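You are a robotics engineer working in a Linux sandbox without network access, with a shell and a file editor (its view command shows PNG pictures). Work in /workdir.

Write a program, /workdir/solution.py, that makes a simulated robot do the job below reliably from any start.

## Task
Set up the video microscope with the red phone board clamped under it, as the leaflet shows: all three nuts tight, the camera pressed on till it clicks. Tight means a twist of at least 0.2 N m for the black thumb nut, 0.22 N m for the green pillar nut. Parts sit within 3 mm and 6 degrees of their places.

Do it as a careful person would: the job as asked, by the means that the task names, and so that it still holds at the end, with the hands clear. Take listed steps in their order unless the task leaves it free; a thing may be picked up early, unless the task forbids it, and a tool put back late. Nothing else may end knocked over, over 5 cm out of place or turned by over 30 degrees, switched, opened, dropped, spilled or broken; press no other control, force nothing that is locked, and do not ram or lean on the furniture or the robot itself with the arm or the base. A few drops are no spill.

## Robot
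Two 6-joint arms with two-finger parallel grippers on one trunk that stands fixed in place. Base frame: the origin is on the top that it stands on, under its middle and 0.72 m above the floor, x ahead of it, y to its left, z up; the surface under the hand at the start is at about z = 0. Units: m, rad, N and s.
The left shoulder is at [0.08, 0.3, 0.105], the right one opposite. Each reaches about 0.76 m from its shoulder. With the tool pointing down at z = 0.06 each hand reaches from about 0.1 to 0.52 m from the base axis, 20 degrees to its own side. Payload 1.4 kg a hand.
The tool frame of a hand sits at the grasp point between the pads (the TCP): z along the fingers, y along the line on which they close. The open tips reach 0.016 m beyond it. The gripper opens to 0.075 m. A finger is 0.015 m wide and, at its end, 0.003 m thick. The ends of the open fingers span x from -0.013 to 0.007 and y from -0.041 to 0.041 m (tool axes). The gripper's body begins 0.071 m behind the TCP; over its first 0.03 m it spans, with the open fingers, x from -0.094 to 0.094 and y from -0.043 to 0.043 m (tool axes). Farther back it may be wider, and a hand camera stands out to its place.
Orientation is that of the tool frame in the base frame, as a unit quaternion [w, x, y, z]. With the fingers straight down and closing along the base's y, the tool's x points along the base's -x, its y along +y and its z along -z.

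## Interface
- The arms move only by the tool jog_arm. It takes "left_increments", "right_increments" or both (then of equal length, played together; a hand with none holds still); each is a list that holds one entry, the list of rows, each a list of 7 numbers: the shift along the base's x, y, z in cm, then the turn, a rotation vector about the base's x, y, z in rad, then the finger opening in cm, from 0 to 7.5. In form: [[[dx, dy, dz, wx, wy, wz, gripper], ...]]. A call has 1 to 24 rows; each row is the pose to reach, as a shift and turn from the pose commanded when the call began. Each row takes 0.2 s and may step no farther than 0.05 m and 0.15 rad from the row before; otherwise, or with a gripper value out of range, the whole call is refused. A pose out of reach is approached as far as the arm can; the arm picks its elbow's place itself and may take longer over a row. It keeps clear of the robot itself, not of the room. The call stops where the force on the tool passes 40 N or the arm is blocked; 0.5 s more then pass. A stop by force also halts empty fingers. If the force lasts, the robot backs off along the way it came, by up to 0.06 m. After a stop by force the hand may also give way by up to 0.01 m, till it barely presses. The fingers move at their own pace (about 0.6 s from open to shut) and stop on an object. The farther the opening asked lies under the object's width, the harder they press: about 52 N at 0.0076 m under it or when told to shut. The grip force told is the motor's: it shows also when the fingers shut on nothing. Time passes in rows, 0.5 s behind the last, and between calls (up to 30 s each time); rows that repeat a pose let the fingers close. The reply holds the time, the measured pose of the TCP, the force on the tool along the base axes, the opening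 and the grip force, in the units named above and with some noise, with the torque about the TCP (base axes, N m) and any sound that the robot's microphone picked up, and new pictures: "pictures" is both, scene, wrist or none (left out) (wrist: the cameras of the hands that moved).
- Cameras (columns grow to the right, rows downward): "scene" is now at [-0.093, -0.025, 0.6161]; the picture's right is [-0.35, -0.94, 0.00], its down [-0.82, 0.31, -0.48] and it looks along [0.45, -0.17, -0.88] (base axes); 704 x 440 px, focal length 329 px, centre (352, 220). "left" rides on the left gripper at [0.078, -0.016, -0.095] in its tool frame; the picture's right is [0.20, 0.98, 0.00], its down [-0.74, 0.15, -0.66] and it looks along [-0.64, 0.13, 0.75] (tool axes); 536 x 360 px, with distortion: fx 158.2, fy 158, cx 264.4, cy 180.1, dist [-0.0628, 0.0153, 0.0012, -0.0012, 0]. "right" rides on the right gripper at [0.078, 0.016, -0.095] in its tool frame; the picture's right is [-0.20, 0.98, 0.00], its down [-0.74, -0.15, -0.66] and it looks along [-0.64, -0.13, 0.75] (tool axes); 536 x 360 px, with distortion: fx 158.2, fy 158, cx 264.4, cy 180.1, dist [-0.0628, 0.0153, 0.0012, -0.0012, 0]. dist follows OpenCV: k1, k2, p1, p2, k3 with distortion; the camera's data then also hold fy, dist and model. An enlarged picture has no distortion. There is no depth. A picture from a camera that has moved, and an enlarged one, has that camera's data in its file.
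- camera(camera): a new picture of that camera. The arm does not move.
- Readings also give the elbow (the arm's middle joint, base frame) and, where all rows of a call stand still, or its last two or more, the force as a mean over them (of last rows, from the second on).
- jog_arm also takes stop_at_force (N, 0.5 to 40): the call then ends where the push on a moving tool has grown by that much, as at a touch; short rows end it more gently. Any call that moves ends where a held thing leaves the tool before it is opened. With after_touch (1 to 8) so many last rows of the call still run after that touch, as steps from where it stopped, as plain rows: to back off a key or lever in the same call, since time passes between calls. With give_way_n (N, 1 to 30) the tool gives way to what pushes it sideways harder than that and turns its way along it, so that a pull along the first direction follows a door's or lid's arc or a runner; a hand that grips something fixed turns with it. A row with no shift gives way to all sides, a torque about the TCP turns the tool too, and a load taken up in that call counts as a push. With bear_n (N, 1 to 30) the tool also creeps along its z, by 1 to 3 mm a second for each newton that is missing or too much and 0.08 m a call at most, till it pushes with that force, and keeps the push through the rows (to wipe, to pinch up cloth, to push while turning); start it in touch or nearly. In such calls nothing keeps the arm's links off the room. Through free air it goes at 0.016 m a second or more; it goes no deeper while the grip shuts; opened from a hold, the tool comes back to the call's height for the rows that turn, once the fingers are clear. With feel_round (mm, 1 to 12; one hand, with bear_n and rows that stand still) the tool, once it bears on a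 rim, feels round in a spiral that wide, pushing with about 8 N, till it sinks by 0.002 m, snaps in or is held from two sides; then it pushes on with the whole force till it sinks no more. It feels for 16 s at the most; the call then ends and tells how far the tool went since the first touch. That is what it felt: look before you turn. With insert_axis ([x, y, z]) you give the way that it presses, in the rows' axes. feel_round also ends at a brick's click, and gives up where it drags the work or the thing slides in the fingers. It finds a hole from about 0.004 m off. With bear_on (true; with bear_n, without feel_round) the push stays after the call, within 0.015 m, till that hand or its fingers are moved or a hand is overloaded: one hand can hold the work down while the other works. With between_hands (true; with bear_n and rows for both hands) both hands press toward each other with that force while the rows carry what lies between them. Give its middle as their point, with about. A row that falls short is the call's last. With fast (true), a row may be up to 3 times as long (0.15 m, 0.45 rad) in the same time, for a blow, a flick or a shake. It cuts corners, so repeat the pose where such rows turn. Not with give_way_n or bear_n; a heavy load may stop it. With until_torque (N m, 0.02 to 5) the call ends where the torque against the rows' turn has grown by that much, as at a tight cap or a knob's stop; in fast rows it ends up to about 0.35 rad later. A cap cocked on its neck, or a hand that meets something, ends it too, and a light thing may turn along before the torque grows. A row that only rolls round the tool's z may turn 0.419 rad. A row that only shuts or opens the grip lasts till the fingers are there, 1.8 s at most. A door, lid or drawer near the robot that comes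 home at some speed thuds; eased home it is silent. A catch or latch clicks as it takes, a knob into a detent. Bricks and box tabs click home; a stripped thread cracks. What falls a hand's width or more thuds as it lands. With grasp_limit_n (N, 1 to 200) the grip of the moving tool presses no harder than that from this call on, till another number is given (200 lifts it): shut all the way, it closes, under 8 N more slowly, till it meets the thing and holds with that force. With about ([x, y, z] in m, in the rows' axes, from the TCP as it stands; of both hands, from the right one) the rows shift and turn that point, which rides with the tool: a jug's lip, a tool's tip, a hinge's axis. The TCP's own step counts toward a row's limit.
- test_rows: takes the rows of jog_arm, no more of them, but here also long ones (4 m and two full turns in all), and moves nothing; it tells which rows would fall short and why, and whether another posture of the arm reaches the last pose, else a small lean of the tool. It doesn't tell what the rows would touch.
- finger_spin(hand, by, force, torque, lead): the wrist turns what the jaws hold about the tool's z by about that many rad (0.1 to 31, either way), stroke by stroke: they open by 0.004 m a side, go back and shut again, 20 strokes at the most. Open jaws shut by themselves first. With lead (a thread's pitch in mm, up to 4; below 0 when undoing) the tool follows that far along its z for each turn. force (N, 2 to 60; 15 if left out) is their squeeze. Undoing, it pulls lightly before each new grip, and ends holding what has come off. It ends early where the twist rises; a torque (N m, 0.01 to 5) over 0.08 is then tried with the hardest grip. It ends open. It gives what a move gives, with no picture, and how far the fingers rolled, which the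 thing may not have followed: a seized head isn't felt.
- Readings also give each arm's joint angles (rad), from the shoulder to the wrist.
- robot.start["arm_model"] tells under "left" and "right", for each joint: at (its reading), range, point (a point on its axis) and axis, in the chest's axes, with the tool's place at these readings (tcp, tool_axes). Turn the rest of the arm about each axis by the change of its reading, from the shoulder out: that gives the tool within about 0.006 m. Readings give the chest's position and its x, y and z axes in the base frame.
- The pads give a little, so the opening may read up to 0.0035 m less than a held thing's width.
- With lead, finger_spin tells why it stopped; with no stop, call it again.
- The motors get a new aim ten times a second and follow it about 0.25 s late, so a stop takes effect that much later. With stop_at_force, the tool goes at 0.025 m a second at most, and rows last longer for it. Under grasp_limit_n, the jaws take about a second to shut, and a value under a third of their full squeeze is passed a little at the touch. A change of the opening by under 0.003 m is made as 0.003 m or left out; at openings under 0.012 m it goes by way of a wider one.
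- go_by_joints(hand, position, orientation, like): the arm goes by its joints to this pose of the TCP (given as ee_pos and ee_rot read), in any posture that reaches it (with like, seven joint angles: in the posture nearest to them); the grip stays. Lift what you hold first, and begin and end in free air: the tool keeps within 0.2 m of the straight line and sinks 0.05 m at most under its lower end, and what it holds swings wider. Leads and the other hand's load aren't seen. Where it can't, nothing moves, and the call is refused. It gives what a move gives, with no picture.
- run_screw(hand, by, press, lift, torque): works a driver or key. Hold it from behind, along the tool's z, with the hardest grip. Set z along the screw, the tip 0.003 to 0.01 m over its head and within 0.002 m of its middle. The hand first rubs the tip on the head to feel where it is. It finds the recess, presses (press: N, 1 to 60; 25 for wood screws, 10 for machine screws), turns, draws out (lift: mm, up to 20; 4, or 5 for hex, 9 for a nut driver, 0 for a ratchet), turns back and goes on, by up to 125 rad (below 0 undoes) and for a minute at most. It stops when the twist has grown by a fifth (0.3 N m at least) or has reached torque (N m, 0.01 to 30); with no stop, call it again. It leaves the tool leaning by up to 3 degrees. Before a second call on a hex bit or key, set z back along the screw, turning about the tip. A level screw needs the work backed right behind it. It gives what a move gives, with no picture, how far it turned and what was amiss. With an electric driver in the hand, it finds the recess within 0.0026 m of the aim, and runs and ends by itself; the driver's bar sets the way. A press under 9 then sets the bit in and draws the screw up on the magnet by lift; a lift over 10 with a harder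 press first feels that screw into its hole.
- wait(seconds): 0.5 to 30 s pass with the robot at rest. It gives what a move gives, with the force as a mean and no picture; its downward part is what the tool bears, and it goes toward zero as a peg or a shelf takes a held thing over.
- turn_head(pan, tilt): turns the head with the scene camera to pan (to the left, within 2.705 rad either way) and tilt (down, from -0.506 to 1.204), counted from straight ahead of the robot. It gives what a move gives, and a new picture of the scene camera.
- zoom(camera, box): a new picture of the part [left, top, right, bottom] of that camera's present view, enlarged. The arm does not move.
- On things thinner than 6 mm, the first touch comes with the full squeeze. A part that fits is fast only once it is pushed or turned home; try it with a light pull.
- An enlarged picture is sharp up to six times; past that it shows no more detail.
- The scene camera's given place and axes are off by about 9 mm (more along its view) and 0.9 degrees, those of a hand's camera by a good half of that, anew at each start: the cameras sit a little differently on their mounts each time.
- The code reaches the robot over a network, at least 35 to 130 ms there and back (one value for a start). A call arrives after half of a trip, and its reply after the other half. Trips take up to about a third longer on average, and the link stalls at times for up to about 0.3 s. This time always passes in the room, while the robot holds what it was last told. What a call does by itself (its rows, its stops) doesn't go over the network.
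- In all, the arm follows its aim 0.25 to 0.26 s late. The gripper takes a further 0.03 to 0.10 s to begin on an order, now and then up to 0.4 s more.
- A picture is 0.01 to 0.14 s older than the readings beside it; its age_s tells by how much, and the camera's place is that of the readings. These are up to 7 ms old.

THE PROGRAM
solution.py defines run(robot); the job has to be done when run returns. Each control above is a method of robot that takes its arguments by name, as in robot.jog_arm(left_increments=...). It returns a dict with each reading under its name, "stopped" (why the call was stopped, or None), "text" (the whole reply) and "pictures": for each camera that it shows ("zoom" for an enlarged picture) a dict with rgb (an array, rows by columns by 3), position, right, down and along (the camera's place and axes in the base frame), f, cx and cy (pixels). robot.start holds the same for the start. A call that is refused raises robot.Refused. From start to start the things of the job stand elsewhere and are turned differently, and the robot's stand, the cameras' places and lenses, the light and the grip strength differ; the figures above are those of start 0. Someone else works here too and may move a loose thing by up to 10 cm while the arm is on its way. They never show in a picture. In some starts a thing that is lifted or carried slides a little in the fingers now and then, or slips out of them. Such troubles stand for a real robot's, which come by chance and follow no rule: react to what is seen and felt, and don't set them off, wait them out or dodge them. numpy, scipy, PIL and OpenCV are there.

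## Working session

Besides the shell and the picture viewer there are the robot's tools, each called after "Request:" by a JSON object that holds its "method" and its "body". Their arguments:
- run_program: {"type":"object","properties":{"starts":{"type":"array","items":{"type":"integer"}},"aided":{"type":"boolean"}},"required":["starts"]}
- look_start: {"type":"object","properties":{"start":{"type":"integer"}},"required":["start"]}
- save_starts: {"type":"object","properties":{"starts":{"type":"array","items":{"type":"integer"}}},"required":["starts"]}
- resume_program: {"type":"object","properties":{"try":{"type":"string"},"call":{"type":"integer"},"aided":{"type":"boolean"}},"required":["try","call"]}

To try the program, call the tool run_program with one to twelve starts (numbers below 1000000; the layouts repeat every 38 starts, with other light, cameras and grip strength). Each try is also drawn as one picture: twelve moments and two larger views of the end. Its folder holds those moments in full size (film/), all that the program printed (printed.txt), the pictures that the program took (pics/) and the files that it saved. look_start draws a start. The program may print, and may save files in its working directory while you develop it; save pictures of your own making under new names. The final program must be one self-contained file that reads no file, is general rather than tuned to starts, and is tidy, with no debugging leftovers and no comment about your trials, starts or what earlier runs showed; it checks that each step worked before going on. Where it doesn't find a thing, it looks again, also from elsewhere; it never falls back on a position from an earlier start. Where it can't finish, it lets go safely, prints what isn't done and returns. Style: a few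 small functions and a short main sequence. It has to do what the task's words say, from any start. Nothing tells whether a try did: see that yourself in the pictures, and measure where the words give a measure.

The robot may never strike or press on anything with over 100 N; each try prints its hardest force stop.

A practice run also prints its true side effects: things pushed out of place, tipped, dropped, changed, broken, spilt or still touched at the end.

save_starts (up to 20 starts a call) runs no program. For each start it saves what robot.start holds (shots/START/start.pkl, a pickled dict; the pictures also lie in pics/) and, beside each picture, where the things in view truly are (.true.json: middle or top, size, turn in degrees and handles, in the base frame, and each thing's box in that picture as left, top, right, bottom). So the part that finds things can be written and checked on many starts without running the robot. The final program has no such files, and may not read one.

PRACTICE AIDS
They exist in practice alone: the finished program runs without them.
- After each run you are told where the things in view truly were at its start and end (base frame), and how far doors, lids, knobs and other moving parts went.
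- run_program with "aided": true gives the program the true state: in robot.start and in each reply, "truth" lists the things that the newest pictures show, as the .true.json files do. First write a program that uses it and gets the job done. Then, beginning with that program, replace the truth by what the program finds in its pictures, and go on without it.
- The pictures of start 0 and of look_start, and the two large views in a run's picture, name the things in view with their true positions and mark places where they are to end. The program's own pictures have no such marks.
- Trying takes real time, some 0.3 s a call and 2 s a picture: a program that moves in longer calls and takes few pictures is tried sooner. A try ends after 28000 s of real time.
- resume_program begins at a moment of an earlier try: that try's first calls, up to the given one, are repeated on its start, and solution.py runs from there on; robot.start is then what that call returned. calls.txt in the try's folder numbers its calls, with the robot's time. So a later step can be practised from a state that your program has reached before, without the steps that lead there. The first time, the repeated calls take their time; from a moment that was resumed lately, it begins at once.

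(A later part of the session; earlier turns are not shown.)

Request:
{"method": "run_program", "body": {"starts": [68,74,106,112,67,58,59,60,62,66]}}

```text
start 68: the program ran to its end; ended at 1758 s after 948 calls; force stops 0; side effects: none; picture: runs/053_start68/film.png
truly, at the start (base frame, m): teal board cradle middle [0.078, -0.131, 0.004], turned -170.0 degrees; red phone board middle [0.354, -0.119, 0.01], turned -90.0 degrees; gold board clamp middle [0.433, 0.019, 0.004], turned 136.0 degrees; gold board clamp middle [0.327, -0.036, 0.004], turned 8.0 degrees; long black spacer middle [0.616, -0.233, 0.028], turned 25.0 degrees; short orange spacer middle [0.349, 0.093, 0.01], turned -34.0 degrees; white ring lamp middle [0.384, -0.443, 0.011], turned -80.0 degrees; grey focus arm middle [0.291, -0.584, 0.02], turned 118.0 degrees; black zoom lens middle [0.435, -0.56, 0.043], turned 81.0 degrees; black monitor bracket middle [0.211, -0.713, 0.012], turned 143.0 degrees; thick silver washer middle [0.478, -0.326, 0.003], turned -4.0 degrees; small white monitor middle [0.497, -0.169, 0.043], turned -94.0 degrees; black thumb nut middle [0.421, -0.2, 0.008], turned 107.0 degrees; black thumb nut middle [0.412, -0.372, 0.008], turned -175.0 degrees; blue microscope camera middle [0.443, -0.709, 0.02], turned 96.0 degrees; green pillar nut middle [0.177, -0.559, 0.008], turned -104.0 degrees
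truly, at the end (base frame, m): teal board cradle middle [0.277, -0.286, 0.02], turned -90.0 degrees; red phone board middle [0.278, -0.286, 0.023], turned -90.0 degrees; gold board clamp middle [0.277, -0.22, 0.026], turned 90.0 degrees; gold board clamp middle [0.278, -0.351, 0.026], turned -90.0 degrees; long black spacer middle [0.36, -0.285, 0.043], turned -1.0 degrees; short orange spacer middle [0.36, -0.285, 0.103], turned -91.0 degrees; white ring lamp middle [0.312, -0.285, 0.082], turned -91.0 degrees; grey focus arm middle [0.313, -0.284, 0.132], turned -91.0 degrees; black zoom lens middle [0.277, -0.283, 0.137], turned 114.0 degrees; black monitor bracket middle [0.358, -0.349, 0.164], turned -92.0 degrees; thick silver washer middle [0.36, -0.285, 0.179], turned 19.0 degrees; small white monitor middle [0.358, -0.369, 0.196], turned -92.0 degrees; black thumb nut middle [0.277, -0.219, 0.038], turned 99.0 degrees; black thumb nut middle [0.277, -0.351, 0.038], turned 172.0 degrees; blue microscope camera middle [0.277, -0.283, 0.19], turned 144.0 degrees; green pillar nut middle [0.36, -0.285, 0.189], turned -132.0 degrees

start 74: the program ran to its end; ended at 1760 s after 894 calls; force stops 0; side effects: none; picture: runs/053_start74/film.png
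truly, at the start (base frame, m): teal board cradle middle [0.139, -0.197, 0.004], turned -91.0 degrees; red phone board middle [0.482, -0.121, 0.01], turned -106.0 degrees; gold board clamp middle [0.342, -0.001, 0.004], turned 72.0 degrees; gold board clamp middle [0.4, -0.106, 0.004], turned -89.0 degrees; long black spacer middle [0.452, 0.007, 0.028], turned 122.0 degrees; short orange spacer middle [0.556, -0.145, 0.01], turned 3.0 degrees; white ring lamp middle [0.288, -0.436, 0.011], turned -85.0 degrees; grey focus arm middle [0.297, -0.527, 0.02], turned -96.0 degrees; black zoom lens middle [0.128, -0.6, 0.043], turned 103.0 degrees; black monitor bracket middle [0.261, -0.629, 0.012], turned -2.0 degrees; thick silver washer middle [0.418, -0.502, 0.003], turned -161.0 degrees; small white monitor middle [0.627, -0.208, 0.043], turned -70.0 degrees; black thumb nut middle [0.089, -0.089, 0.008], turned 146.0 degrees; blue microscope camera middle [0.435, -0.425, 0.02], turned -3.0 degrees; green pillar nut middle [0.535, -0.21, 0.008], turned -108.0 degrees; gold pressure bar middle [0.375, 0.36, 0.005], turned -90.0 degrees
truly, at the end (base frame, m): teal board cradle middle [0.277, -0.285, 0.02], turned -90.0 degrees; red phone board middle [0.278, -0.285, 0.023], turned -90.0 degrees; gold board clamp middle [0.278, -0.35, 0.026], turned -89.0 degrees; gold board clamp middle [0.277, -0.22, 0.026], turned 91.0 degrees; long black spacer middle [0.36, -0.285, 0.044], turned 91.0 degrees; short orange spacer middle [0.36, -0.285, 0.103], turned 0.0 degrees; white ring lamp middle [0.312, -0.285, 0.081], turned -90.0 degrees; grey focus arm middle [0.313, -0.285, 0.132], turned -90.0 degrees; black zoom lens middle [0.128, -0.6, 0.043], turned 103.0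 degrees; black monitor bracket middle [0.261, -0.629, 0.012], turned -2.0 degrees; thick silver washer middle [0.418, -0.502, 0.003], turned -161.0 degrees; small white monitor middle [0.627, -0.208, 0.043], turned -70.0 degrees; black thumb nut middle [0.277, -0.351, 0.038], turned -173.0 degrees; black thumb nut middle [0.277, -0.219, 0.038], turned -176.0 degrees; blue microscope camera middle [0.435, -0.425, 0.02], turned -3.0 degrees; green pillar nut middle [0.535, -0.21, 0.008], turned -108.0 degrees
solution.py", line 2034, in find_again
    raise Hopeless(f'the {thing.name} is not to be found')
<run_path>.Hopeless: the monitor is not to be found

start 106: the program ran to its end; ended at 1778 s after 951 calls; force stops 0; side effects: none; picture: runs/053_start106/film.png
truly, at the start (base frame, m): teal board cradle middle [0.078, -0.131, 0.004], turned -170.0 degrees; red phone board middle [0.354, -0.119, 0.01], turned -90.0 degrees; gold board clamp middle [0.433, 0.019, 0.004], turned 136.0 degrees; gold board clamp middle [0.327, -0.036, 0.004], turned 8.0 degrees; long black spacer middle [0.616, -0.233, 0.028], turned 25.0 degrees; short orange spacer middle [0.349, 0.093, 0.01], turned -34.0 degrees; white ring lamp middle [0.384, -0.443, 0.011], turned -80.0 degrees; grey focus arm middle [0.291, -0.584, 0.02], turned 118.0 degrees; black zoom lens middle [0.435, -0.56, 0.043], turned 81.0 degrees; black monitor bracket middle [0.211, -0.713, 0.012], turned 143.0 degrees; thick silver washer middle [0.478, -0.326, 0.003], turned -4.0 degrees; small white monitor middle [0.497, -0.169, 0.043], turned -94.0 degrees; black thumb nut middle [0.421, -0.2, 0.008], turned 107.0 degrees; black thumb nut middle [0.412, -0.372, 0.008], turned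 -175.0 degrees; blue microscope camera middle [0.443, -0.709, 0.02], turned 96.0 degrees; green pillar nut middle [0.177, -0.559, 0.008], turned -104.0 degrees
truly, at the end (base frame, m): teal board cradle middle [0.277, -0.285, 0.02], turned -90.0 degrees; red phone board middle [0.278, -0.285, 0.023], turned -90.0 degrees; gold board clamp middle [0.277, -0.35, 0.026], turned -90.0 degrees; gold board clamp middle [0.277, -0.219, 0.026], turned 90.0 degrees; long black spacer middle [0.36, -0.286, 0.043], turned 0.0 degrees; short orange spacer middle [0.36, -0.286, 0.103], turned -91.0 degrees; white ring lamp middle [0.312, -0.285, 0.082], turned -91.0 degrees; grey focus arm middle [0.313, -0.284, 0.132], turned -91.0 degrees; black zoom lens middle [0.277, -0.283, 0.137], turned 115.0 degrees; black monitor bracket middle [0.358, -0.349, 0.164], turned -92.0 degrees; thick silver washer middle [0.361, -0.285, 0.179], turned 17.0 degrees; small white monitor middle [0.357, -0.37, 0.196], turned -92.0 degrees; black thumb nut middle [0.277, -0.219, 0.038], turned 99.0 degrees; black thumb nut middle [0.277, -0.351, 0.038], turned 174.0 degrees; blue microscope camera middle [0.277, -0.283, 0.19], turned 147.0 degrees; green pillar nut middle [0.36, -0.285, 0.189], turned -139.0 degrees

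start 112: the program ran to its end; ended at 1933 s after 1008 calls; force stops 0; side effects: none; picture: runs/053_start112/film.png
truly, at the start (base frame, m): teal board cradle middle [0.139, -0.197, 0.004], turned -91.0 degrees; red phone board middle [0.482, -0.121, 0.01], turned -106.0 degrees; gold board clamp middle [0.342, -0.001, 0.004], turned 72.0 degrees; gold board clamp middle [0.4, -0.106, 0.004], turned -89.0 degrees; long black spacer middle [0.452, 0.007, 0.028], turned 122.0 degrees; short orange spacer middle [0.556, -0.145, 0.01], turned 3.0 degrees; white ring lamp middle [0.288, -0.436, 0.011], turned -85.0 degrees; grey focus arm middle [0.297, -0.527, 0.02], turned -96.0 degrees; black zoom lens middle [0.128, -0.6, 0.043], turned 103.0 degrees; black monitor bracket middle [0.261, -0.629, 0.012], turned -2.0 degrees; thick silver washer middle [0.418, -0.502, 0.003], turned -161.0 degrees; small white monitor middle [0.627, -0.208, 0.043], turned -70.0 degrees; black thumb nut middle [0.089, -0.089, 0.008], turned 146.0 degrees; blue microscope camera middle [0.435, -0.425, 0.02], turned -3.0 degrees; green pillar nut middle [0.535, -0.21, 0.008], turned -108.0 degrees; gold pressure bar middle [0.375, 0.36, 0.005], turned -90.0 degrees
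truly, at the end (base frame, m): teal board cradle middle [0.277, -0.285, 0.02], turned -90.0 degrees; red phone board middle [0.277, -0.285, 0.023], turned -90.0 degrees; gold board clamp middle [0.276, -0.22, 0.026], turned 90.0 degrees; gold board clamp middle [0.278, -0.351, 0.026], turned -90.0 degrees; long black spacer middle [0.36, -0.285, 0.043], turned 90.0 degrees; short orange spacer middle [0.36, -0.285, 0.103], turned 0.0 degrees; white ring lamp middle [0.311, -0.285, 0.081], turned -90.0 degrees; grey focus arm middle [0.313, -0.284, 0.132], turned -91.0 degrees; black zoom lens middle [0.277, -0.284, 0.137], turned 176.0 degrees; black monitor bracket middle [0.358, -0.349, 0.164], turned -91.0 degrees; thick silver washer middle [0.361, -0.285, 0.179], turned -132.0 degrees; small white monitor middle [0.627, -0.208, 0.043], turned -70.0 degrees; black thumb nut middle [0.277, -0.351, 0.038], turned -175.0 degrees; black thumb nut middle [0.277, -0.219, 0.038], turned -172.0 degrees; blue microscope camera middle [0.276, -0.284, 0.19], turned 86.0 degrees; green pillar nut middle [0.36, -0.285, 0.189], turned 158.0 degrees

start 67: the program ran to its end; ended at 1879 s after 1022 calls; force stops 0; side effects: none; picture: runs/053_start67/film.png
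truly, at the start (base frame, m): teal board cradle middle [0.188, 0.199, 0.004], turned 112.0 degrees; red phone board middle [0.314, 0.142, 0.01], turned -102.0 degrees; gold board clamp middle [0.32, 0.231, 0.004], turned -45.0 degrees; gold board clamp middle [0.141, -0.061, 0.004], turned 166.0 degrees; long black spacer middle [0.192, 0.088, 0.028], turned 42.0 degrees; short orange spacer middle [0.395, 0.144, 0.01], turned -155.0 degrees; white ring lamp middle [0.309, -0.259, 0.011], turned -86.0 degrees; grey focus arm middle [0.165, -0.502, 0.02], turned 69.0 degrees; black zoom lens middle [0.422, -0.308, 0.043], turned 58.0 degrees; black monitor bracket middle [0.348, -0.456, 0.012], turned 31.0 degrees; thick silver washer middle [0.483, -0.221, 0.003], turned -171.0 degrees; small white monitor middle [0.471, 0.016, 0.043], turned -95.0 degrees; black thumb nut middle [0.485, -0.078, 0.008], turned -36.0 degrees; black thumb nut middle [0.392, 0.266, 0.008], turned 144.0 degrees; blue microscope camera middle [0.487, -0.383, 0.02], turned -167.0 degrees; green pillar nut middle [0.168, -0.258, 0.008], turned -76.0 degrees
truly, at the end (base frame, m): teal board cradle middle [0.277, -0.085, 0.02], turned 90.0 degrees; red phone board middle [0.277, -0.085, 0.023], turned -89.0 degrees; gold board clamp middle [0.277, -0.019, 0.026], turned 90.0 degrees; gold board clamp middle [0.277, -0.151, 0.026], turned -89.0 degrees; short orange spacer middle [0.36, -0.085, 0.103], turned -180.0 degrees; white ring lamp middle [0.311, -0.085, 0.081], turned -90.0 degrees; grey focus arm middle [0.313, -0.085, 0.132], turned -90.0 degrees; black zoom lens middle [0.277, -0.086, 0.137], turned 92.0 degrees; black monitor bracket middle [0.359, -0.149, 0.165],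 turned -90.0 degrees; thick silver washer middle [0.359, -0.085, 0.18], turned -23.0 degrees; small white monitor middle [0.359, -0.169, 0.197], turned -90.0 degrees; black thumb nut middle [0.277, -0.151, 0.038], turned -95.0 degrees; black thumb nut middle [0.277, -0.019, 0.038], turned 114.0 degrees; blue microscope camera middle [0.276, -0.086, 0.19], turned -108.0 degrees; green pillar nut middle [0.36, -0.085, 0.19], turned -159.0 degrees

start 58: the program ran to its end; ended at 1864 s after 935 calls; force stops 0; side effects: none; picture: runs/053_start58/film.png
truly, at the start (base frame, m): teal board cradle middle [0.321, 0.159, 0.004], turned -164.0 degrees; red phone board middle [0.333, 0.054, 0.01], turned -84.0 degrees; gold board clamp middle [0.539, 0.198, 0.004], turned -79.0 degrees; gold board clamp middle [0.481, 0.198, 0.004], turned -109.0 degrees; long black spacer middle [0.175, -0.115, 0.028], turned 11.0 degrees; short orange spacer middle [0.525, -0.116, 0.01], turned 167.0 degrees; white ring lamp middle [0.264, -0.312, 0.011], turned -86.0 degrees; grey focus arm middle [0.459, -0.381, 0.02], turned 95.0 degrees; black zoom lens middle [0.481, -0.288, 0.043], turned -159.0 degrees; black monitor bracket middle [0.434, -0.509, 0.012], turned 53.0 degrees; thick silver washer middle [0.483, -0.059, 0.003], turned -14.0 degrees; small white monitor middle [0.52, 0.032, 0.043], turned -107.0 degrees; black thumb nut middle [0.441, 0.096, 0.008], turned 153.0 degrees; black thumb nut middle [0.487, -0.201, 0.008], turned -97.0 degrees; blue microscope camera middle [0.146, -0.279, 0.02], turned 172.0 degrees; green pillar nut middle [0.373, -0.306, 0.008], turned -135.0 degrees
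truly, at the end (base frame, m): teal board cradle middle [0.277, -0.135, 0.02], turned 91.0 degrees; red phone board middle [0.277, -0.135, 0.023], turned -90.0 degrees; gold board clamp middle [0.277, -0.2, 0.026], turned -90.0 degrees; gold board clamp middle [0.277, -0.07, 0.026], turned 90.0 degrees; long black spacer middle [0.36, -0.135, 0.043], turned -1.0 degrees; short orange spacer middle [0.36, -0.135, 0.103], turned 179.0 degrees; white ring lamp middle [0.311, -0.135, 0.082], turned -90.0 degrees; grey focus arm middle [0.313, -0.134, 0.132], turned -91.0 degrees; black zoom lens middle [0.277, -0.133, 0.137], turned -131.0 degrees; black monitor bracket middle [0.359, -0.199, 0.164], turned -91.0 degrees; thick silver washer middle [0.36, -0.135, 0.179], turned 4.0 degrees; small white monitor middle [0.358, -0.219, 0.196], turned -91.0 degrees; black thumb nut middle [0.277, -0.069, 0.038], turned -171.0 degrees; black thumb nut middle [0.277, -0.201, 0.038], turned 179.0 degrees; blue microscope camera middle [0.146, -0.279, 0.02], turned 172.0 degrees; green pillar nut middle [0.36, -0.135, 0.189], turned -160.0 degrees

start 59: the program ran to its end; ended at 2033 s after 1024 calls; force stops 0; side effects: none; picture: runs/053_start59/film.png
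truly, at the start (base frame, m): teal board cradle middle [0.458, -0.25, 0.004], turned -33.0 degrees; red phone board middle [0.376, 0.034, 0.01], turned -98.0 degrees; gold board clamp middle [0.167, 0.163, 0.004], turned 172.0 degrees; gold board clamp middle [0.113, -0.011, 0.004], turned -46.0 degrees; long black spacer middle [0.342, 0.132, 0.028], turned 65.0 degrees; short orange spacer middle [0.411, 0.176, 0.01], turned -156.0 degrees; white ring lamp middle [0.404, -0.371, 0.011], turned 74.0 degrees; grey focus arm middle [0.171, -0.474, 0.02], turned -147.0 degrees; black zoom lens middle [0.48, -0.13, 0.043], turned -36.0 degrees; black monitor bracket middle [0.371, -0.572, 0.012], turned 23.0 degrees; thick silver washer middle [0.544, 0.008, 0.003], turned 100.0 degrees; small white monitor middle [0.446, -0.019, 0.043], turned -88.0 degrees; black thumb nut middle [0.304, 0.017, 0.008], turned 7.0 degrees; black thumb nut middle [0.188, -0.023, 0.008], turned 168.0 degrees; blue microscope camera middle [0.599, -0.177, 0.02], turned 90.0 degrees; green pillar nut middle [0.138, -0.152, 0.008], turned 141.0 degrees
truly, at the end (base frame, m): teal board cradle middle [0.274, -0.182, 0.02], turned 89.0 degrees; red phone board middle [0.274, -0.182, 0.023], turned -92.0 degrees; gold board clamp middle [0.277, -0.117, 0.026], turned 89.0 degrees; gold board clamp middle [0.273, -0.248, 0.026], turned -91.0 degrees; long black spacer middle [0.358, -0.185, 0.043], turned -1.0 degrees; short orange spacer middle [0.358, -0.185, 0.103], turned 177.0 degrees; white ring lamp middle [0.309, -0.183, 0.082], turned -93.0 degrees; grey focus arm middle [0.311, -0.183, 0.132], turned -93.0 degrees; black zoom lens middle [0.274, -0.181, 0.137], turned -55.0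 degrees; black monitor bracket middle [0.354, -0.249, 0.164], turned -93.0 degrees; thick silver washer middle [0.358, -0.185, 0.179], turned 77.0 degrees; small white monitor middle [0.353, -0.269, 0.196], turned -94.0 degrees; black thumb nut middle [0.276, -0.117, 0.038], turned 48.0 degrees; black thumb nut middle [0.273, -0.249, 0.038], turned 72.0 degrees; blue microscope camera middle [0.274, -0.181, 0.19], turned 102.0 degrees; green pillar nut middle [0.358, -0.185, 0.189], turned 47.0 degrees

start 60: the program ran to its end; ended at 2050 s after 1058 calls; force stops 0; side effects: none; picture: runs/053_start60/film.png
truly, at the start (base frame, m): teal board cradle middle [0.601, 0.136, 0.004], turned 100.0 degrees; red phone board middle [0.318, 0.051, 0.01], turned -94.0 degrees; gold board clamp middle [0.115, -0.135, 0.004], turned 133.0 degrees; gold board clamp middle [0.177, 0.063, 0.004], turned 74.0 degrees; long black spacer middle [0.61, -0.148, 0.028], turned -74.0 degrees; short orange spacer middle [0.665, -0.051, 0.01], turned -116.0 degrees; white ring lamp middle [0.312, -0.335, 0.011], turned -90.0 degrees; grey focus arm middle [0.355, -0.427, 0.02], turned -72.0 degrees; black zoom lens middle [0.476, -0.324, 0.043], turned 177.0 degrees; black monitor bracket middle [0.15, -0.48, 0.012], turned -27.0 degrees; small white monitor middle [0.484, -0.034, 0.043], turned -107.0 degrees; black thumb nut middle [0.403, -0.038, 0.008], turned 105.0 degrees; black thumb nut middle [0.527, -0.159, 0.008], turned -8.0 degrees; blue microscope camera middle [0.467, -0.236, 0.02], turned -169.0 degrees; green pillar nut middle [0.305, -0.529, 0.008], turned -117.0 degrees; red thumb nut middle [0.39, 0.31, 0.008], turned -90.0 degrees
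truly, at the end (base frame, m): teal board cradle middle [0.278, -0.185, 0.02], turned 90.0 degrees; red phone board middle [0.278, -0.185, 0.023], turned -90.0 degrees; gold board clamp middle [0.277, -0.119, 0.026], turned 90.0 degrees; gold board clamp middle [0.278, -0.251, 0.026], turned -90.0 degrees; long black spacer middle [0.36, -0.185, 0.043], turned -91.0 degrees; short orange spacer middle [0.36, -0.185, 0.103], turned 179.0 degrees; white ring lamp middle [0.311, -0.185, 0.082], turned -91.0 degrees; grey focus arm middle [0.313, -0.184, 0.132], turned -92.0 degrees; black zoom lens middle [0.277, -0.183, 0.137], turned -175.0 degrees; black monitor bracket middle [0.358, -0.249, 0.164], turned -92.0 degrees; thick silver washer middle [0.361, -0.185, 0.179], turned 49.0 degrees; small white monitor middle [0.358, -0.269, 0.196], turned -92.0 degrees; black thumb nut middle [0.277, -0.119, 0.038], turned 132.0 degrees; black thumb nut middle [0.277, -0.251, 0.038], turned 55.0 degrees; blue microscope camera middle [0.277, -0.183, 0.19], turned 158.0 degrees; green pillar nut middle [0.36, -0.185, 0.189], turned -131.0 degrees

start 62: the program ran to its end; ended at 1980 s after 1022 calls; force stops 0; side effects: none; picture: runs/053_start62/film.png
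truly, at the start (base frame, m): teal board cradle middle [0.109, -0.076, 0.004], turned 104.0 degrees; red phone board middle [0.318, 0.032, 0.01], turned -88.0 degrees; gold board clamp middle [0.297, 0.108, 0.004], turned -2.0 degrees; gold board clamp middle [0.106, 0.16, 0.004], turned -16.0 degrees; long black spacer middle [0.401, 0.095, 0.028], turned -32.0 degrees; short orange spacer middle [0.469, -0.138, 0.01], turned 155.0 degrees; white ring lamp middle [0.319, -0.41, 0.011], turned -156.0 degrees; grey focus arm middle [0.318, -0.628, 0.02], turned -98.0 degrees; black zoom lens middle [0.54, -0.169, 0.043], turned -149.0 degrees; black monitor bracket middle [0.394, -0.537, 0.012], turned -15.0 degrees; thick silver washer middle [0.459, -0.268, 0.003], turned -134.0 degrees; small white monitor middle [0.55, 0.039, 0.043], turned -129.0 degrees; black thumb nut middle [0.416, -0.069, 0.008], turned -152.0 degrees; black thumb nut middle [0.541, -0.081, 0.008], turned -119.0 degrees; blue microscope camera middle [0.434, -0.352, 0.02], turned 156.0 degrees; green pillar nut middle [0.222, -0.371, 0.008], turned 58.0 degrees
truly, at the end (base frame, m): teal board cradle middle [0.277, -0.185, 0.02], turned 90.0 degrees; red phone board middle [0.277, -0.185, 0.023], turned -90.0 degrees; gold board clamp middle [0.277, -0.119, 0.026], turned 90.0 degrees; gold board clamp middle [0.277, -0.251, 0.026], turned -90.0 degrees; long black spacer middle [0.36, -0.185, 0.043], turned -91.0 degrees; white ring lamp middle [0.311, -0.185, 0.082], turned -90.0 degrees; grey focus arm middle [0.313, -0.184, 0.132], turned -91.0 degrees; black zoom lens middle [0.277, -0.184, 0.137], turned -143.0 degrees; black monitor bracket middle [0.359, -0.249, 0.164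], turned -91.0 degrees; thick silver washer middle [0.361, -0.185, 0.179], turned 172.0 degrees; small white monitor middle [0.358, -0.269, 0.196], turned -92.0 degrees; black thumb nut middle [0.277, -0.251, 0.038], turned 76.0 degrees; black thumb nut middle [0.277, -0.119, 0.038], turned -55.0 degrees; blue microscope camera middle [0.277, -0.184, 0.19], turned 138.0 degrees; green pillar nut middle [0.36, -0.185, 0.189], turned 32.0 degrees

start 66: the program ran to its end; ended at 2372 s after 1223 calls; force stops 0; side effects: none; picture: runs/053_start66/film.png
truly, at the start (base frame, m): teal board cradle middle [0.261, 0.021, 0.004], turned -95.0 degrees; red phone board middle [0.431, -0.115, 0.01], turned -88.0 degrees; gold board clamp middle [0.163, -0.038, 0.004], turned -50.0 degrees; gold board clamp middle [0.465, 0.177, 0.004], turned -151.0 degrees; long black spacer middle [0.155, -0.127, 0.028], turned 5.0 degrees; short orange spacer middle [0.602, -0.143, 0.01], turned -14.0 degrees; white ring lamp middle [0.288, -0.349, 0.011], turned -103.0 degrees; grey focus arm middle [0.443, -0.347, 0.02], turned -179.0 degrees; black zoom lens middle [0.498, -0.095, 0.043], turned -170.0 degrees; black monitor bracket middle [0.161, -0.468, 0.012], turned -148.0 degrees; thick silver washer middle [0.298, -0.439, 0.003], turned 2.0 degrees; small white monitor middle [0.606, -0.054, 0.043], turned -105.0 degrees; black thumb nut middle [0.241, 0.159, 0.008], turned 180.0 degrees; black thumb nut middle [0.375, 0.037, 0.008], turned -55.0 degrees; blue microscope camera middle [0.491, -0.521, 0.02], turned -37.0 degrees; green pillar nut middle [0.468, -0.233, 0.008], turned -116.0 degrees
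truly, at the end (base frame, m): teal board cradle middle [0.277, -0.185, 0.02], turned -90.0 degrees; red phone board middle [0.277, -0.185, 0.023], turned -90.0 degrees; gold board clamp middle [0.277, -0.251, 0.026], turned -90.0 degrees; gold board clamp middle [0.277, -0.12, 0.026], turned 91.0 degrees; long black spacer middle [0.36, -0.185, 0.043], turned 0.0 degrees; white ring lamp middle [0.311, -0.185, 0.082], turned -90.0 degrees; grey focus arm middle [0.313, -0.185, 0.132], turned -91.0 degrees; black zoom lens middle [0.277, -0.184, 0.137], turned 165.0 degrees; black monitor bracket middle [0.36, -0.249, 0.164], turned -90.0 degrees; thick silver washer middle [0.36, -0.185, 0.179], turned 93.0 degrees; small white monitor middle [0.36, -0.269, 0.196], turned -90.0 degrees; black thumb nut middle [0.277, -0.119, 0.038], turned -173.0 degrees; black thumb nut middle [0.277, -0.251, 0.038], turned 127.0 degrees; blue microscope camera middle [0.276, -0.184, 0.19], turned 27.0 degrees; green pillar nut middle [0.36, -0.185, 0.189], turned 112.0 degrees
```

```bash
cd /workdir; python3 dev/sum.py 53 | cut -c1-1300
```

```text
053_start58 STAND [ 278. -130.] 0  |cradl l0t20  |board r0t0  |clamp l0t0  |clamp l0t30  |thumb r0t30  |thumb r0t0 
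  long@415 l0t62 rock fell40 ok 
  lamp@477 r0t20d60 fell58 ok 
  orang@519 r0t20d36 fell36 ok 
  focus@562 r0t0 STOP !567 the focus arm is not where it was in [fetch, make_sure] SEARCH focus arm FOUND focus arm [ 340. -357.   -0.] up 1.00 views 2 
  focus@575 r0t20 STOP  |focus r0t20 
  green@641 r0t0 STOP 
  brack@661 r0t30 far#433l(-7.6 0.0 14.3 ) ok  |washe r0t30 
  green@744 r0t30 ok (1.0 -0.1 -1.4) 
  lens@845 r0t40 ok !891 no hand can take the blue camera as it lies SKIP blue camera 
  monit@891 r4t45 ok (-0.2 -0.5 -1.9) DONE cpu 321 21:31:36 1864s
053_start59 MISSING ['monitor'] SEARCH monitor FOUND monitor [445. -13.   4.] up 1.00 views 2 STAND [ 277. -180.] 0 
  cradl@60 r0t0s-14 STOP  |cradl r0t0  |board r0t10 
  clamp@178 l0t10 rock ok 
  clamp@219 r0t30 rock ok  |thumb r0t0 
  thumb@353 r0t0 ok taps2 
  long@454 r0t62 rock ok 
  lamp@516 r0t0 STOP 
  lamp@537 r0t30d48 fell47 ok 
  orang@579 r0t45d12 fell12 ok  |focus r0t30 
  brack@674 r0t0 STOP  |brack l0t58  |washe l0t50 
  green@783 r0t30 ok (0.9 -0.3 -1.8)  |lens l0t45 
  camer@921 r0t40 ok taps2 
  monit@977 l1t70 far#658r(3.1 1.1 -5.4 ) ok (0.6 0.0 -2.2) DONE cpu 320 21:34:43 2033s
053_start60 MISSING ['blue camera'] SEARCH blue camera FOUND blue camera [ 464. -240.   -0.] up 1.00 views 1 STAND [ 274. -187.] 0 
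  cradl@58 l0t40s14 STOP  |cradl r0t0  |board r0t0  |clamp r0t0  |clamp r0t0  |thumb r0t0  |thumb r0t0 
  long@450 r0t40d72 fell70 ok 
  lamp@501 r0t20d60 fell57 ok 
  orang@544 l0t56s-14 STOP !551 a pose is out of reach in [fetch, settle, settle, glide, along] 
  orang@551 l0t58s-14 STOP 
  orang@568 r0t20d36 fell34 ok  |focus r0t40 
  brack@655 r0t0 STOP 
  brack@676 l0t58 ok (-0.2 0.5 1.3)  |washe r0t-30 
  green@764 r0t40 ok (0.8 -1.1 -1.8)  |lens r0t40 
  camer@903 r0t20 ok taps4 
  monit@967 l4t62 !1001 a pose is out of reach in [deliver, enter, enter, glide, along] 
  monit@1014 l1t70 far#719l(0.3 4.5 0.3 ) far#720l(2.4 -1.8 0.8 ) ok (0.1 -0.2 -2.0) DONE cpu 317 21:34:26 2050s
053_start62 STAND [ 281. -179.] 1 
  cradl@55 l0t0 STOP  |cradl r0t0  |board r0t10  |clamp r0t20 
  clamp@197 l0t0 STOP 
  clamp@219 r0t0 ok taps2  |thumb r0t30  |thumb r0t0 
  long@451 l0t62 rock ok  |lamp r4t30 
  orang@562 r0t20d36 fell38 ok  |focus r0t20 
  brack@650 r0t10 STOP  |brack l0t58  |washe r0t30  |green r0t30  |lens r0t45  |camer r0t30 
  monit@950 r0t50 STOP 
  monit@973 l1t70 ok (-0.0 -0.3 -2.0) DONE cpu 284 21:33:25 1980s
053_start66 MISSING ['right gold clamp', 'green nut'] SEARCH right gold clamp FOUND right gold clamp [167. -38.  -0.] up 1.00 views 8 SEARCH green nut FOUND NOT green nut [0. 0. 0.] up 1.00 views 16 STAND [ 279. -188.] -1  |cradl r0t0  |board r0t45 
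  clamp@263 l0t20 far#113l(-18.1 -57.2 1.2 ) !269 the left gold clamp is not where it was in [fetch, make_sure]  |clamp l0t20  |clamp r0t20 
  thumb@352 r0t30 ok taps2  |thumb r0t0 
  long@540 l0t62 rock fell33 ok 
  lamp@605 r0t58 rock ok 
  orang@662 r0t50s-26 STOP 
  orang@685 r0t20d36 fell37 ok 
  focus@727 r0t40 ok SEARCH green nut FOUND green nut [ 468. -228.    0.] up 1.00 views 9 
  brack@826 r0t0 STOP  |brack l0t58 
  washe@893 r0t45 far#472l(0.4 3.7 -2.7 ) ok taps2 
  green@941 r0t30 ok (1.4 -0.3 -1.2)  |lens l0t45  |camer r0t40 
  monit@1131 r2t50s-14 STOP 
  monit@1156 l1t70 rock ok taps3 DONE cpu 400 21:39:52 2372s
053_start67 MISSING ['right gold clamp'] SEARCH right gold clamp FOUND right gold clamp [139. -62.  -0.] up 1.00 views 5 STAND [276. -85.] 0 
  cradl@84 l0t0s-14 STOP far#38l(0.6 -2.3 -2.9 )  |cradl l0t10  |board l0t10 
  clamp@177 l0t0 STOP 
  clamp@197 r0t0 rock ok  |clamp r0t-10  |thumb l0t30  |thumb r0t40 
  long@478 r0t40d72 fell70 ok 
  lamp@526 r0t30d48 fell47 ok 
  orang@568 r0t45d12 fell12 ok 
  focus@616 r0t-10 STOP  |focus r0t40  |brack r1t-10 
  washe@722 r0t40 ok taps2 
  green@766 r0t-10 STOP  |green r0t30  |lens r0t45  |camer r0t20 
  monit@971 r4t40 ok (-0.2 0.3 -1.4) DONE cpu 331 21:31:42 1879s
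053_start68 STAND [ 278. -288.] 0  |cradl r0t0  |board r0t0  |clamp l0t40  |clamp r0t0  |thumb r0t0  |thumb r0t0 
  long@421 r0t40d72 fell73 ok  |lamp r0t58 
  orang@522 r0t20d36 fell35 ok  |focus r0t20  |brack r4t0 
  washe@652 r0t20 far#460r(39.9 -44.1 -3.0 ) !658 the washer is not where it was in [fetch, make_sure]  |washe r0t20  |green r0t30  |lens r0t45  |camer r0t40 
  monit@892 r5t10 far#645l(1.2 -5.5 4.2 ) rock ok (1.0 -0.4 -2.2) DONE cpu 268 21:31:57 1758s
053_start74 MISSING ['right thumb nut', 'monitor'] SEARCH right thumb nut FOUND right thumb nut [ 417. -306.   -0.] up 1.00 views 1 SEARCH monitor FOUND NOT monitor [0. 0. 0.] up 1.00 views 16 STAND [ 278. -286.] 0 
  cradl@132 r1t-10 STOP !137 the teal cradle is not where it was in [fetch, make_sure] SEARCH teal cradle FOUND teal cradle [ 178. -268.    0.] up 1.00 views 1  |cradl r0t-20 
  board@176 r0t30 BAD (-0.1 -0.3 0.6) ok 
  clamp@255 r0t10 rock far#183s(1.8 -1.5 -0.9 ) ok  |clamp r0t0  |thumb r0t0  |thumb r0t0 
  long@533 r0t62 rock ok  |lamp r0t58 
  orang@646 r0t20d36 fell32 ok 
  focus@692 r0t40 ok SEARCH monitor FOUND NOT monitor [0. 0. 0.] up 1.00 views 17 FOUND NOT monitor [0. 0. 0.] up 1.00 views 16 !894 the monitor is not to be found FAILED <run_path>.Hopeless: the monitor is not to be found
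053_start106 STAND [ 275. -289.] 0 
  cradl@53 r0t0 ok taps2  |board r0t0  |clamp r0t0  |clamp r0t0  |thumb r0t0  |thumb r0t0 
  long@410 r0t40d72 fell73 ok  |lamp r0t58 
  orang@521 r0t20d36 fell34 ok  |focus r0t20 
  brack@610 r3t0 rock ok (1.5 -0.0 -0.5)  |washe r0t20 
  green@693 r0t30 far#517l(-4.5 1.5 3.8 ) ok (1.2 -0.6 -1.5)  |lens r0t45  |camer r0t40 
  monit@895 r5t10 rock fell10 ok (1.0 -0.2 -2.3) DONE cpu 257 21:31:11 1778s
053_start112 MISSING ['right thumb nut'] SEARCH right thumb nut FOUND right thumb nut [ 420. -303.   -0.] up 1.00 views 1 STAND [ 281. -282.] 0  |cradl r0t-30  |board r0t30  |clamp r0t0  |clamp r0t10  |thumb r0t0  |thumb r0t0  |long r0t62 
  lamp@477 r0t20d60 fell57 ok 
  orang@521 r0t45d12 fell11 ok  |focus r0t40 
  brack@613 r4t20 ok (-1.3 1.0 1.4)  |washe r0t30 
  green@699 r0t30 rock ok  |lens r0t45  |camer r0t30 
  monit@900 l1t70s14 STOP !915 something is in the way at the monitor in [fetch] SEARCH monitor FOUND NOT monitor [ 631. -203.    4.] up 1.00 views 16 FOUND monitor [599. 221.  15.] up 0.04 views 2 !1007 no hand can take the monitor as it lies SKIP monitor DONE cpu 349 21:32:01 1933s
```

```bash
cd /workdir; grep -n "monitor" runs/053_start112/dbg.txt | head -30 | cut -c1-220; sed -n '/===== monitor/,/SEARCH monitor/p' runs/053_start112/dbg.txt | cut -c1-200 | head -30; grep -A60 "SEARCH monitor" runs/053_start74/dbg.txt | grep merit | head -20 | cut -c1-80 | tr '\n' ';'
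```

```text
28:[26 15s] see#9 s monitor bracket: NO sc 0.00 n 0 moved (0.0 0.0 0.0 | 0.0 0.0 0.0) sd (0.4 0.7 0.6 | 0.2 0.2 0.3) px/mm 1.9
37:[26 15s] see#12 s monitor: ok sc 0.90 n 280 moved (0.1 0.1 -0.3 | 0.0 -0.2 -0.0) sd (0.7 0.3 0.5 | 0.2 0.2 0.3) px/mm 1.3
701:[613 1122s] ===== monitor bracket right pinch 4 tilt 20 drop 0 sweep 0 cost 2.6  from [ 203. -623.   -0.] cpu 13 LEAN 0.00 j3 0.016
703:[618 1150s] see#430 r monitor bracket: ok sc 0.67 n 262 moved (2.7 -3.5 -4.1 | -0.0 -0.9 0.7) sd (2.8 3.0 2.0 | 0.6 0.5 1.3) px/mm 2.4
705:[620 1152s] see#431 r monitor bracket: ok sc 0.75 n 266 moved (0.5 0.5 1.2 | -0.1 -0.5 -0.5) sd (1.4 1.3 0.8 | 0.3 0.3 1.2) px/mm 2.8
708:[626 1163s] see#432 r monitor bracket: ok sc 0.82 n 279 moved (-0.2 0.8 4.8 | -1.0 1.3 -0.5) sd (0.8 0.8 2.8 | 0.4 1.1 0.4) px/mm 3.1
709:[627 1163s] see#433 s monitor bracket: ok sc 0.98 n 148 moved (-1.2 1.4 -2.4 | 1.3 -1.0 -0.3) sd (1.3 1.3 0.8 | 0.4 0.4 0.5) px/mm 2.3
714:[632 1175s] see#436 r monitor bracket: ok sc 0.90 n 275 moved (-0.2 0.6 1.0 | 0.4 1.3 -0.1) sd (0.7 0.6 1.8 | 0.8 0.4 0.3) px/mm 3.0
716:[633 1175s] see#438 r monitor bracket: ok sc 0.93 n 278 moved (-0.1 0.4 0.4 | 0.2 0.6 -0.1) sd (0.3 0.5 0.5 | 0.3 0.3 0.2) px/mm 3.1
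718:[634 1175s] see#440 l monitor bracket: ok sc 0.89 n 408 moved (-0.6 0.8 -0.6 | -0.5 -1.4 0.3) sd (0.8 1.0 1.7 | 0.3 0.4 0.3) px/mm 2.4
720:[635 1175s] see#442 s monitor bracket: ok sc 0.84 n 593 moved (-3.7 2.5 0.5 | 0.5 -0.1 -0.0) sd (1.4 1.0 0.4 | 0.3 0.3 0.5) px/mm 2.6
722:[636 1175s] see#444 r monitor bracket: ok sc 0.87 n 302 moved (0.4 0.1 0.4 | -0.4 0.2 0.1) sd (0.2 0.4 0.3 | 0.2 0.2 0.2) px/mm 3.6
726:[641 1181s] see#447 r monitor bracket: ok sc 0.84 n 231 moved (0.4 0.0 0.3 | -0.3 -0.0 -0.0) sd (0.6 0.5 1.7 | 0.7 0.3 0.3) px/mm 3.1
728:[642 1181s] see#449 r monitor bracket: ok sc 0.87 n 281 moved (-0.3 -0.0 -0.1 | -0.2 0.3 0.2) sd (0.3 0.4 0.5 | 0.3 0.3 0.2) px/mm 3.1
730:[643 1181s] see#451 l monitor bracket: ok sc 0.90 n 400 moved (0.5 1.1 0.5 | -0.3 -1.1 0.0) sd (0.6 0.6 0.6 | 0.3 0.3 0.3) px/mm 2.3
732:[644 1181s] see#453 s monitor bracket: ok sc 0.83 n 575 moved (-1.7 1.2 0.3 | 0.5 0.3 0.2) sd (1.4 1.0 0.4 | 0.3 0.3 0.4) px/mm 2.8
734:[645 1181s] see#455 r monitor bracket: ok sc 0.88 n 302 moved (-0.4 -0.0 0.0 | -0.1 0.5 0.2) sd (0.2 0.4 0.3 | 0.2 0.2 0.2) px/mm 3.6
743:[655 1197s] see#459 r monitor bracket: ok sc 0.97 n 267 moved (-1.9 1.1 0.6 | 2.9 -0.6 0.1) sd (0.8 0.8 1.3 | 1.2 1.2 1.2) px/mm 2.8
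745:[656 1197s] see#461 l monitor bracket: ok sc 0.96 n 206 moved (-0.5 0.3 1.0 | -0.3 0.7 0.4) sd (0.6 0.5 0.7 | 0.3 0.9 0.3) px/mm 1.1
747:[657 1197s] see#463 s monitor bracket: ok sc 0.95 n 328 moved (0.8 0.0 0.5 | 0.2 -0.9 0.1) sd (0.4 0.4 0.4 | 0.2 0.4 0.3) px/mm 1.3
748:[657 1197s] RESULT monitor bracket True (-1.3 1.0 1.4 | 2.8 -0.6 0.0)
765:[677 1239s] see#472 r monitor bracket: ok sc 0.84 n 388 moved (1.7 -0.0 -1.0 | 0.4 -0.3 0.3) sd (1.0 0.6 1.2 | 0.3 0.4 0.4) px/mm 3.0
768:[678 1239s] see#475 l monitor bracket: ok sc 0.87 n 441 moved (1.1 1.2 0.4 | -0.2 0.0 0.1) sd (0.5 0.6 0.7 | 0.2 0.3 0.3) px/mm 2.2
771:[679 1239s] see#478 s monitor bracket: ok sc 0.82 n 599 moved (0.1 -0.0 0.2 | 0.0 -0.2 0.1) sd (0.3 0.2 0.3 | 0.2 0.2 0.2) px/mm 2.9
778:[685 1245s] see#484 r monitor bracket: ok sc 0.82 n 370 moved (-0.5 -0.9 0.4 | -0.1 -0.3 -0.0) sd (0.7 1.0 0.6 | 0.3 0.3 0.3) px/mm 3.7
781:[686 1245s] see#487 l monitor bracket: ok sc 0.83 n 435 moved (-0.1 -0.1 -0.2 | -0.0 -0.0 -0.2) sd (0.4 0.4 0.4 | 0.2 0.2 0.2) px/mm 2.2
784:[687 1245s] see#490 s monitor bracket: ok sc 0.80 n 502 moved (0.1 0.1 0.1 | -0.1 -0.2 0.1) sd (0.3 0.2 0.2 | 0.2 0.2 0.2) px/mm 2.9
817:[720 1305s] see#509 r monitor bracket: ok sc 0.92 n 276 moved (1.3 0.1 -2.4 | 0.6 0.5 0.2) sd (0.4 0.4 0.7 | 0.3 0.3 0.3) px/mm 3.1
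822:[721 1305s] see#514 l monitor bracket: ok sc 0.83 n 266 moved (0.2 -0.1 -0.7 | -0.4 -0.1 -0.2) sd (0.3 0.4 0.4 | 0.2 0.2 0.2) px/mm 2.3
827:[722 1305s] see#519 s monitor bracket: ok sc 0.79 n 556 moved (-0.1 0.0 -0.0 | -0.1 -0.1 -0.0) sd (0.2 0.2 0.2 | 0.2 0.2 0.2) px/mm 2.9
[613 1122s] ===== monitor bracket right pinch 4 tilt 20 drop 0 sweep 0 cost 2.6  from [ 203. -623.   -0.] cpu 13 LEAN 0.00 j3 0.016
[616 1144s]   grip (33.8,) width 33.4 squeeze 0.1
[618 1150s] see#430 r monitor bracket: ok sc 0.67 n 262 moved (2.7 -3.5 -4.1 | -0.0 -0.9 0.7) sd (2.8 3.0 2.0 | 0.6 0.5 1.3) px/mm 2.4
[619 1152s]   settle r 1 calls, miss (-0.1 -1.0 0.8 | -0.5 -0.1 1.1) F [ 1.9 -1.6  0.1] sag 
[620 1152s] see#431 r monitor bracket: ok sc 0.75 n 266 moved (0.5 0.5 1.2 | -0.1 -0.5 -0.5) sd (1.4 1.3 0.8 | 0.3 0.3 1.2) px/mm 2.8
[623 1160s]   settle r 3 calls, miss (0.9 -0.9 1.5 | -0.1 -0.3 -0.1) F [ 0.4 -0.6  2.6] sag [ 1.  8.  3.  1.  4. 16.]
[624 1161s]   grip (0, 200) width 20.3 squeeze 54.5
[626 1163s] see#432 r monitor bracket: ok sc 0.82 n 279 moved (-0.2 0.8 4.8 | -1.0 1.3 -0.5) sd (0.8 0.8 2.8 | 0.4 1.1 0.4) px/mm 3.1
[627 1163s] see#433 s monitor bracket: ok sc 0.98 n 148 moved (-1.2 1.4 -2.4 | 1.3 -1.0 -0.3) sd (1.3 1.3 0.8 | 0.4 0.4 0.5) px/mm 2.3
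[627 1163s] in hand (-0.3 0.8 -4.2 | 0.8 1.6 0.2)
[629 1175s] attend 267 mm 17 deg
[630 1175s] see#434 l stand: ok sc 0.94 n 116 moved (0.3 -1.0 0.2 | -0.2 0.1 0.0) sd (4.3 4.1 4.4 | 0.6 0.4 0.5) px/mm 1.6
[631 1175s] see#435 s stand: ok sc 0.95 n 379 moved (0.0 0.0 -0.0 | 0.1 -0.0 0.1) sd (0.2 0.2 0.2 | 0.2 0.2 0.2) px/mm 1.5
[632 1175s] see#436 r monitor bracket: ok sc 0.90 n 275 moved (-0.2 0.6 1.0 | 0.4 1.3 -0.1) sd (0.7 0.6 1.8 | 0.8 0.4 0.3) px/mm 3.0
[633 1175s] see#437 r stand: ok sc 0.98 n 20 moved (0.5 0.3 0.0 | 0.1 -0.0 -0.4) sd (4.4 3.2 1.4 | 0.5 0.6 0.5) px/mm 3.1
[633 1175s] see#438 r monitor bracket: ok sc 0.93 n 278 moved (-0.1 0.4 0.4 | 0.2 0.6 -0.1) sd (0.3 0.5 0.5 | 0.3 0.3 0.2) px/mm 3.1
[634 1175s] see#439 l stand: ok sc 0.99 n 40 moved (-0.0 -0.0 -0.0 | 0.0 0.0 -0.0) sd (0.4 0.3 0.4 | 0.2 0.2 0.2) px/mm 2.9
[634 1175s] see#440 l monitor bracket: ok sc 0.89 n 408 moved (-0.6 0.8 -0.6 | -0.5 -1.4 0.3) sd (0.8 1.0 1.7 | 0.3 0.4 0.3) px/mm 2.4
[635 1175s] see#441 s stand: ok sc 1.00 n 58 moved (-0.1 -0.0 -0.0 | -0.0 -0.1 -0.0) sd (0.2 0.2 0.2 | 0.2 0.2 0.2) px/mm 2.4
[635 1175s] see#442 s monitor bracket: ok sc 0.84 n 593 moved (-3.7 2.5 0.5 | 0.5 -0.1 -0.0) sd (1.4 1.0 0.4 | 0.3 0.3 0.5) px/mm 2.6
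[636 1175s] see#443 r stand: ok sc 0.57 n 25 moved (0.6 -0.0 -0.2 | -0.1 -0.1 -0.5) sd (1.1 1.0 0.6 | 0.3 0.3 0.3) px/mm 3.6
[636 1175s] see#444 r monitor bracket: ok sc 0.87 n 302 moved (0.4 0.1 0.4 | -0.4 0.2 0.1) sd (0.2 0.4 0.3 | 0.2 0.2 0.2) px/mm 3.6
[638 1181s]   settle r 2 calls, miss (0.2 0.1 0.6 | -0.0 0.0 0.3) F [-1.2 -0.7 -0.9] sag [ 0. -6. -1.  1. -5. 14.]
[639 1181s] see#445 l stand: ok sc 0.98 n 126 moved (0.2 -0.0 0.2 | -0.0 0.0 0.0) sd (1.7 1.1 0.9 | 0.2 0.2 0.3) px/mm 1.6
[640 1181s] see#446 s stand: ok sc 0.94 n 383 moved (0.1 0.0 -0.0 | 0.0 -0.0 0.1) sd (0.2 0.2 0.2 | 0.2 0.2 0.2) px/mm 1.5
[641 1181s] see#447 r monitor bracket: ok sc 0.84 n 231 moved (0.4 0.0 0.3 | -0.3 -0.0 -0.0) sd (0.6 0.5 1.7 | 0.7 0.3 0.3) px/mm 3.1
[642 1181s] see#448 r stand: ok sc 0.88 n 24 moved (6.8 -0.9 -1.6 | 0.1 -1.1 0.1) sd (1.5 1.1 0.6 | 0.3 0.3 0.3) px/mm 3.2
[642 1181s] see#449 r monitor bracket: ok sc 0.87 n 281 moved (-0.3 -0.0 -0.1 | -0.2 0.3 0.2) sd (0.3 0.4 0.5 | 0.3 0.3 0.2) px/mm 3.1
[643 1181s] see#450 l stand: ok sc 0.97 n 40 moved (-0.0 -0.0 0.1 | 0.0 0.0 -0.0) sd (0.3 0.3 0.3 | 0.2 0.2 0.2) px/mm 2.8
[643 1181s] see#451 l monitor bracket: ok sc 0.90 n 400 moved (0.5 1.1 0.5 | -0.3 -1.1 0.0) sd (0.6 0.6 0.6 | 0.3 0.3 0.3) px/mm 2.3
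[59 93s]   find merit 0.22 [ 516. -374.    6.];[64 104s]   find merit 0.10 [233. 349.   3.];[73 110s]   find merit 0.33 [575. 159.   6.];[83 117s]   find merit 0.21 [575. 160.   4.];[89 130s]   find merit 0.15 [-66. 605.   3.];[96 147s]   find merit 0.16 [ -67. -214.    4.];[100 162s]   find merit 0.12 [ 31. -23.   4.];[103 170s]   find merit 0.17 [527. 506.   9.];[106 177s]   find merit 0.15 [272. 320.   2.];[110 190s]   find merit 0.04 [  90. -324.    3.];[114 203s]   find merit 0.07 [537. 238.  -0.];[117 213s]   find merit 0.09 [321. 558.   5.];[121 223s]   find merit 0.11 [  83. -244.    8.];[124 232s]   find merit 0.11 [ 519. -477.    8.];[129 247s]   find merit 0.06 [ 300. -405.    3.];[132 254s]   find merit 0.07 [ 294. -499.    5.];[140 282s]   find merit 0.49 [ 181. -269.    3.];[740 1399s]   find merit 0.12 [ 640. -527.    4.];[743 1408s]   find merit 0.22 [ 513. -650.    7.];[748 1416s]   find merit 0.18 [575. 157.   2.];
```

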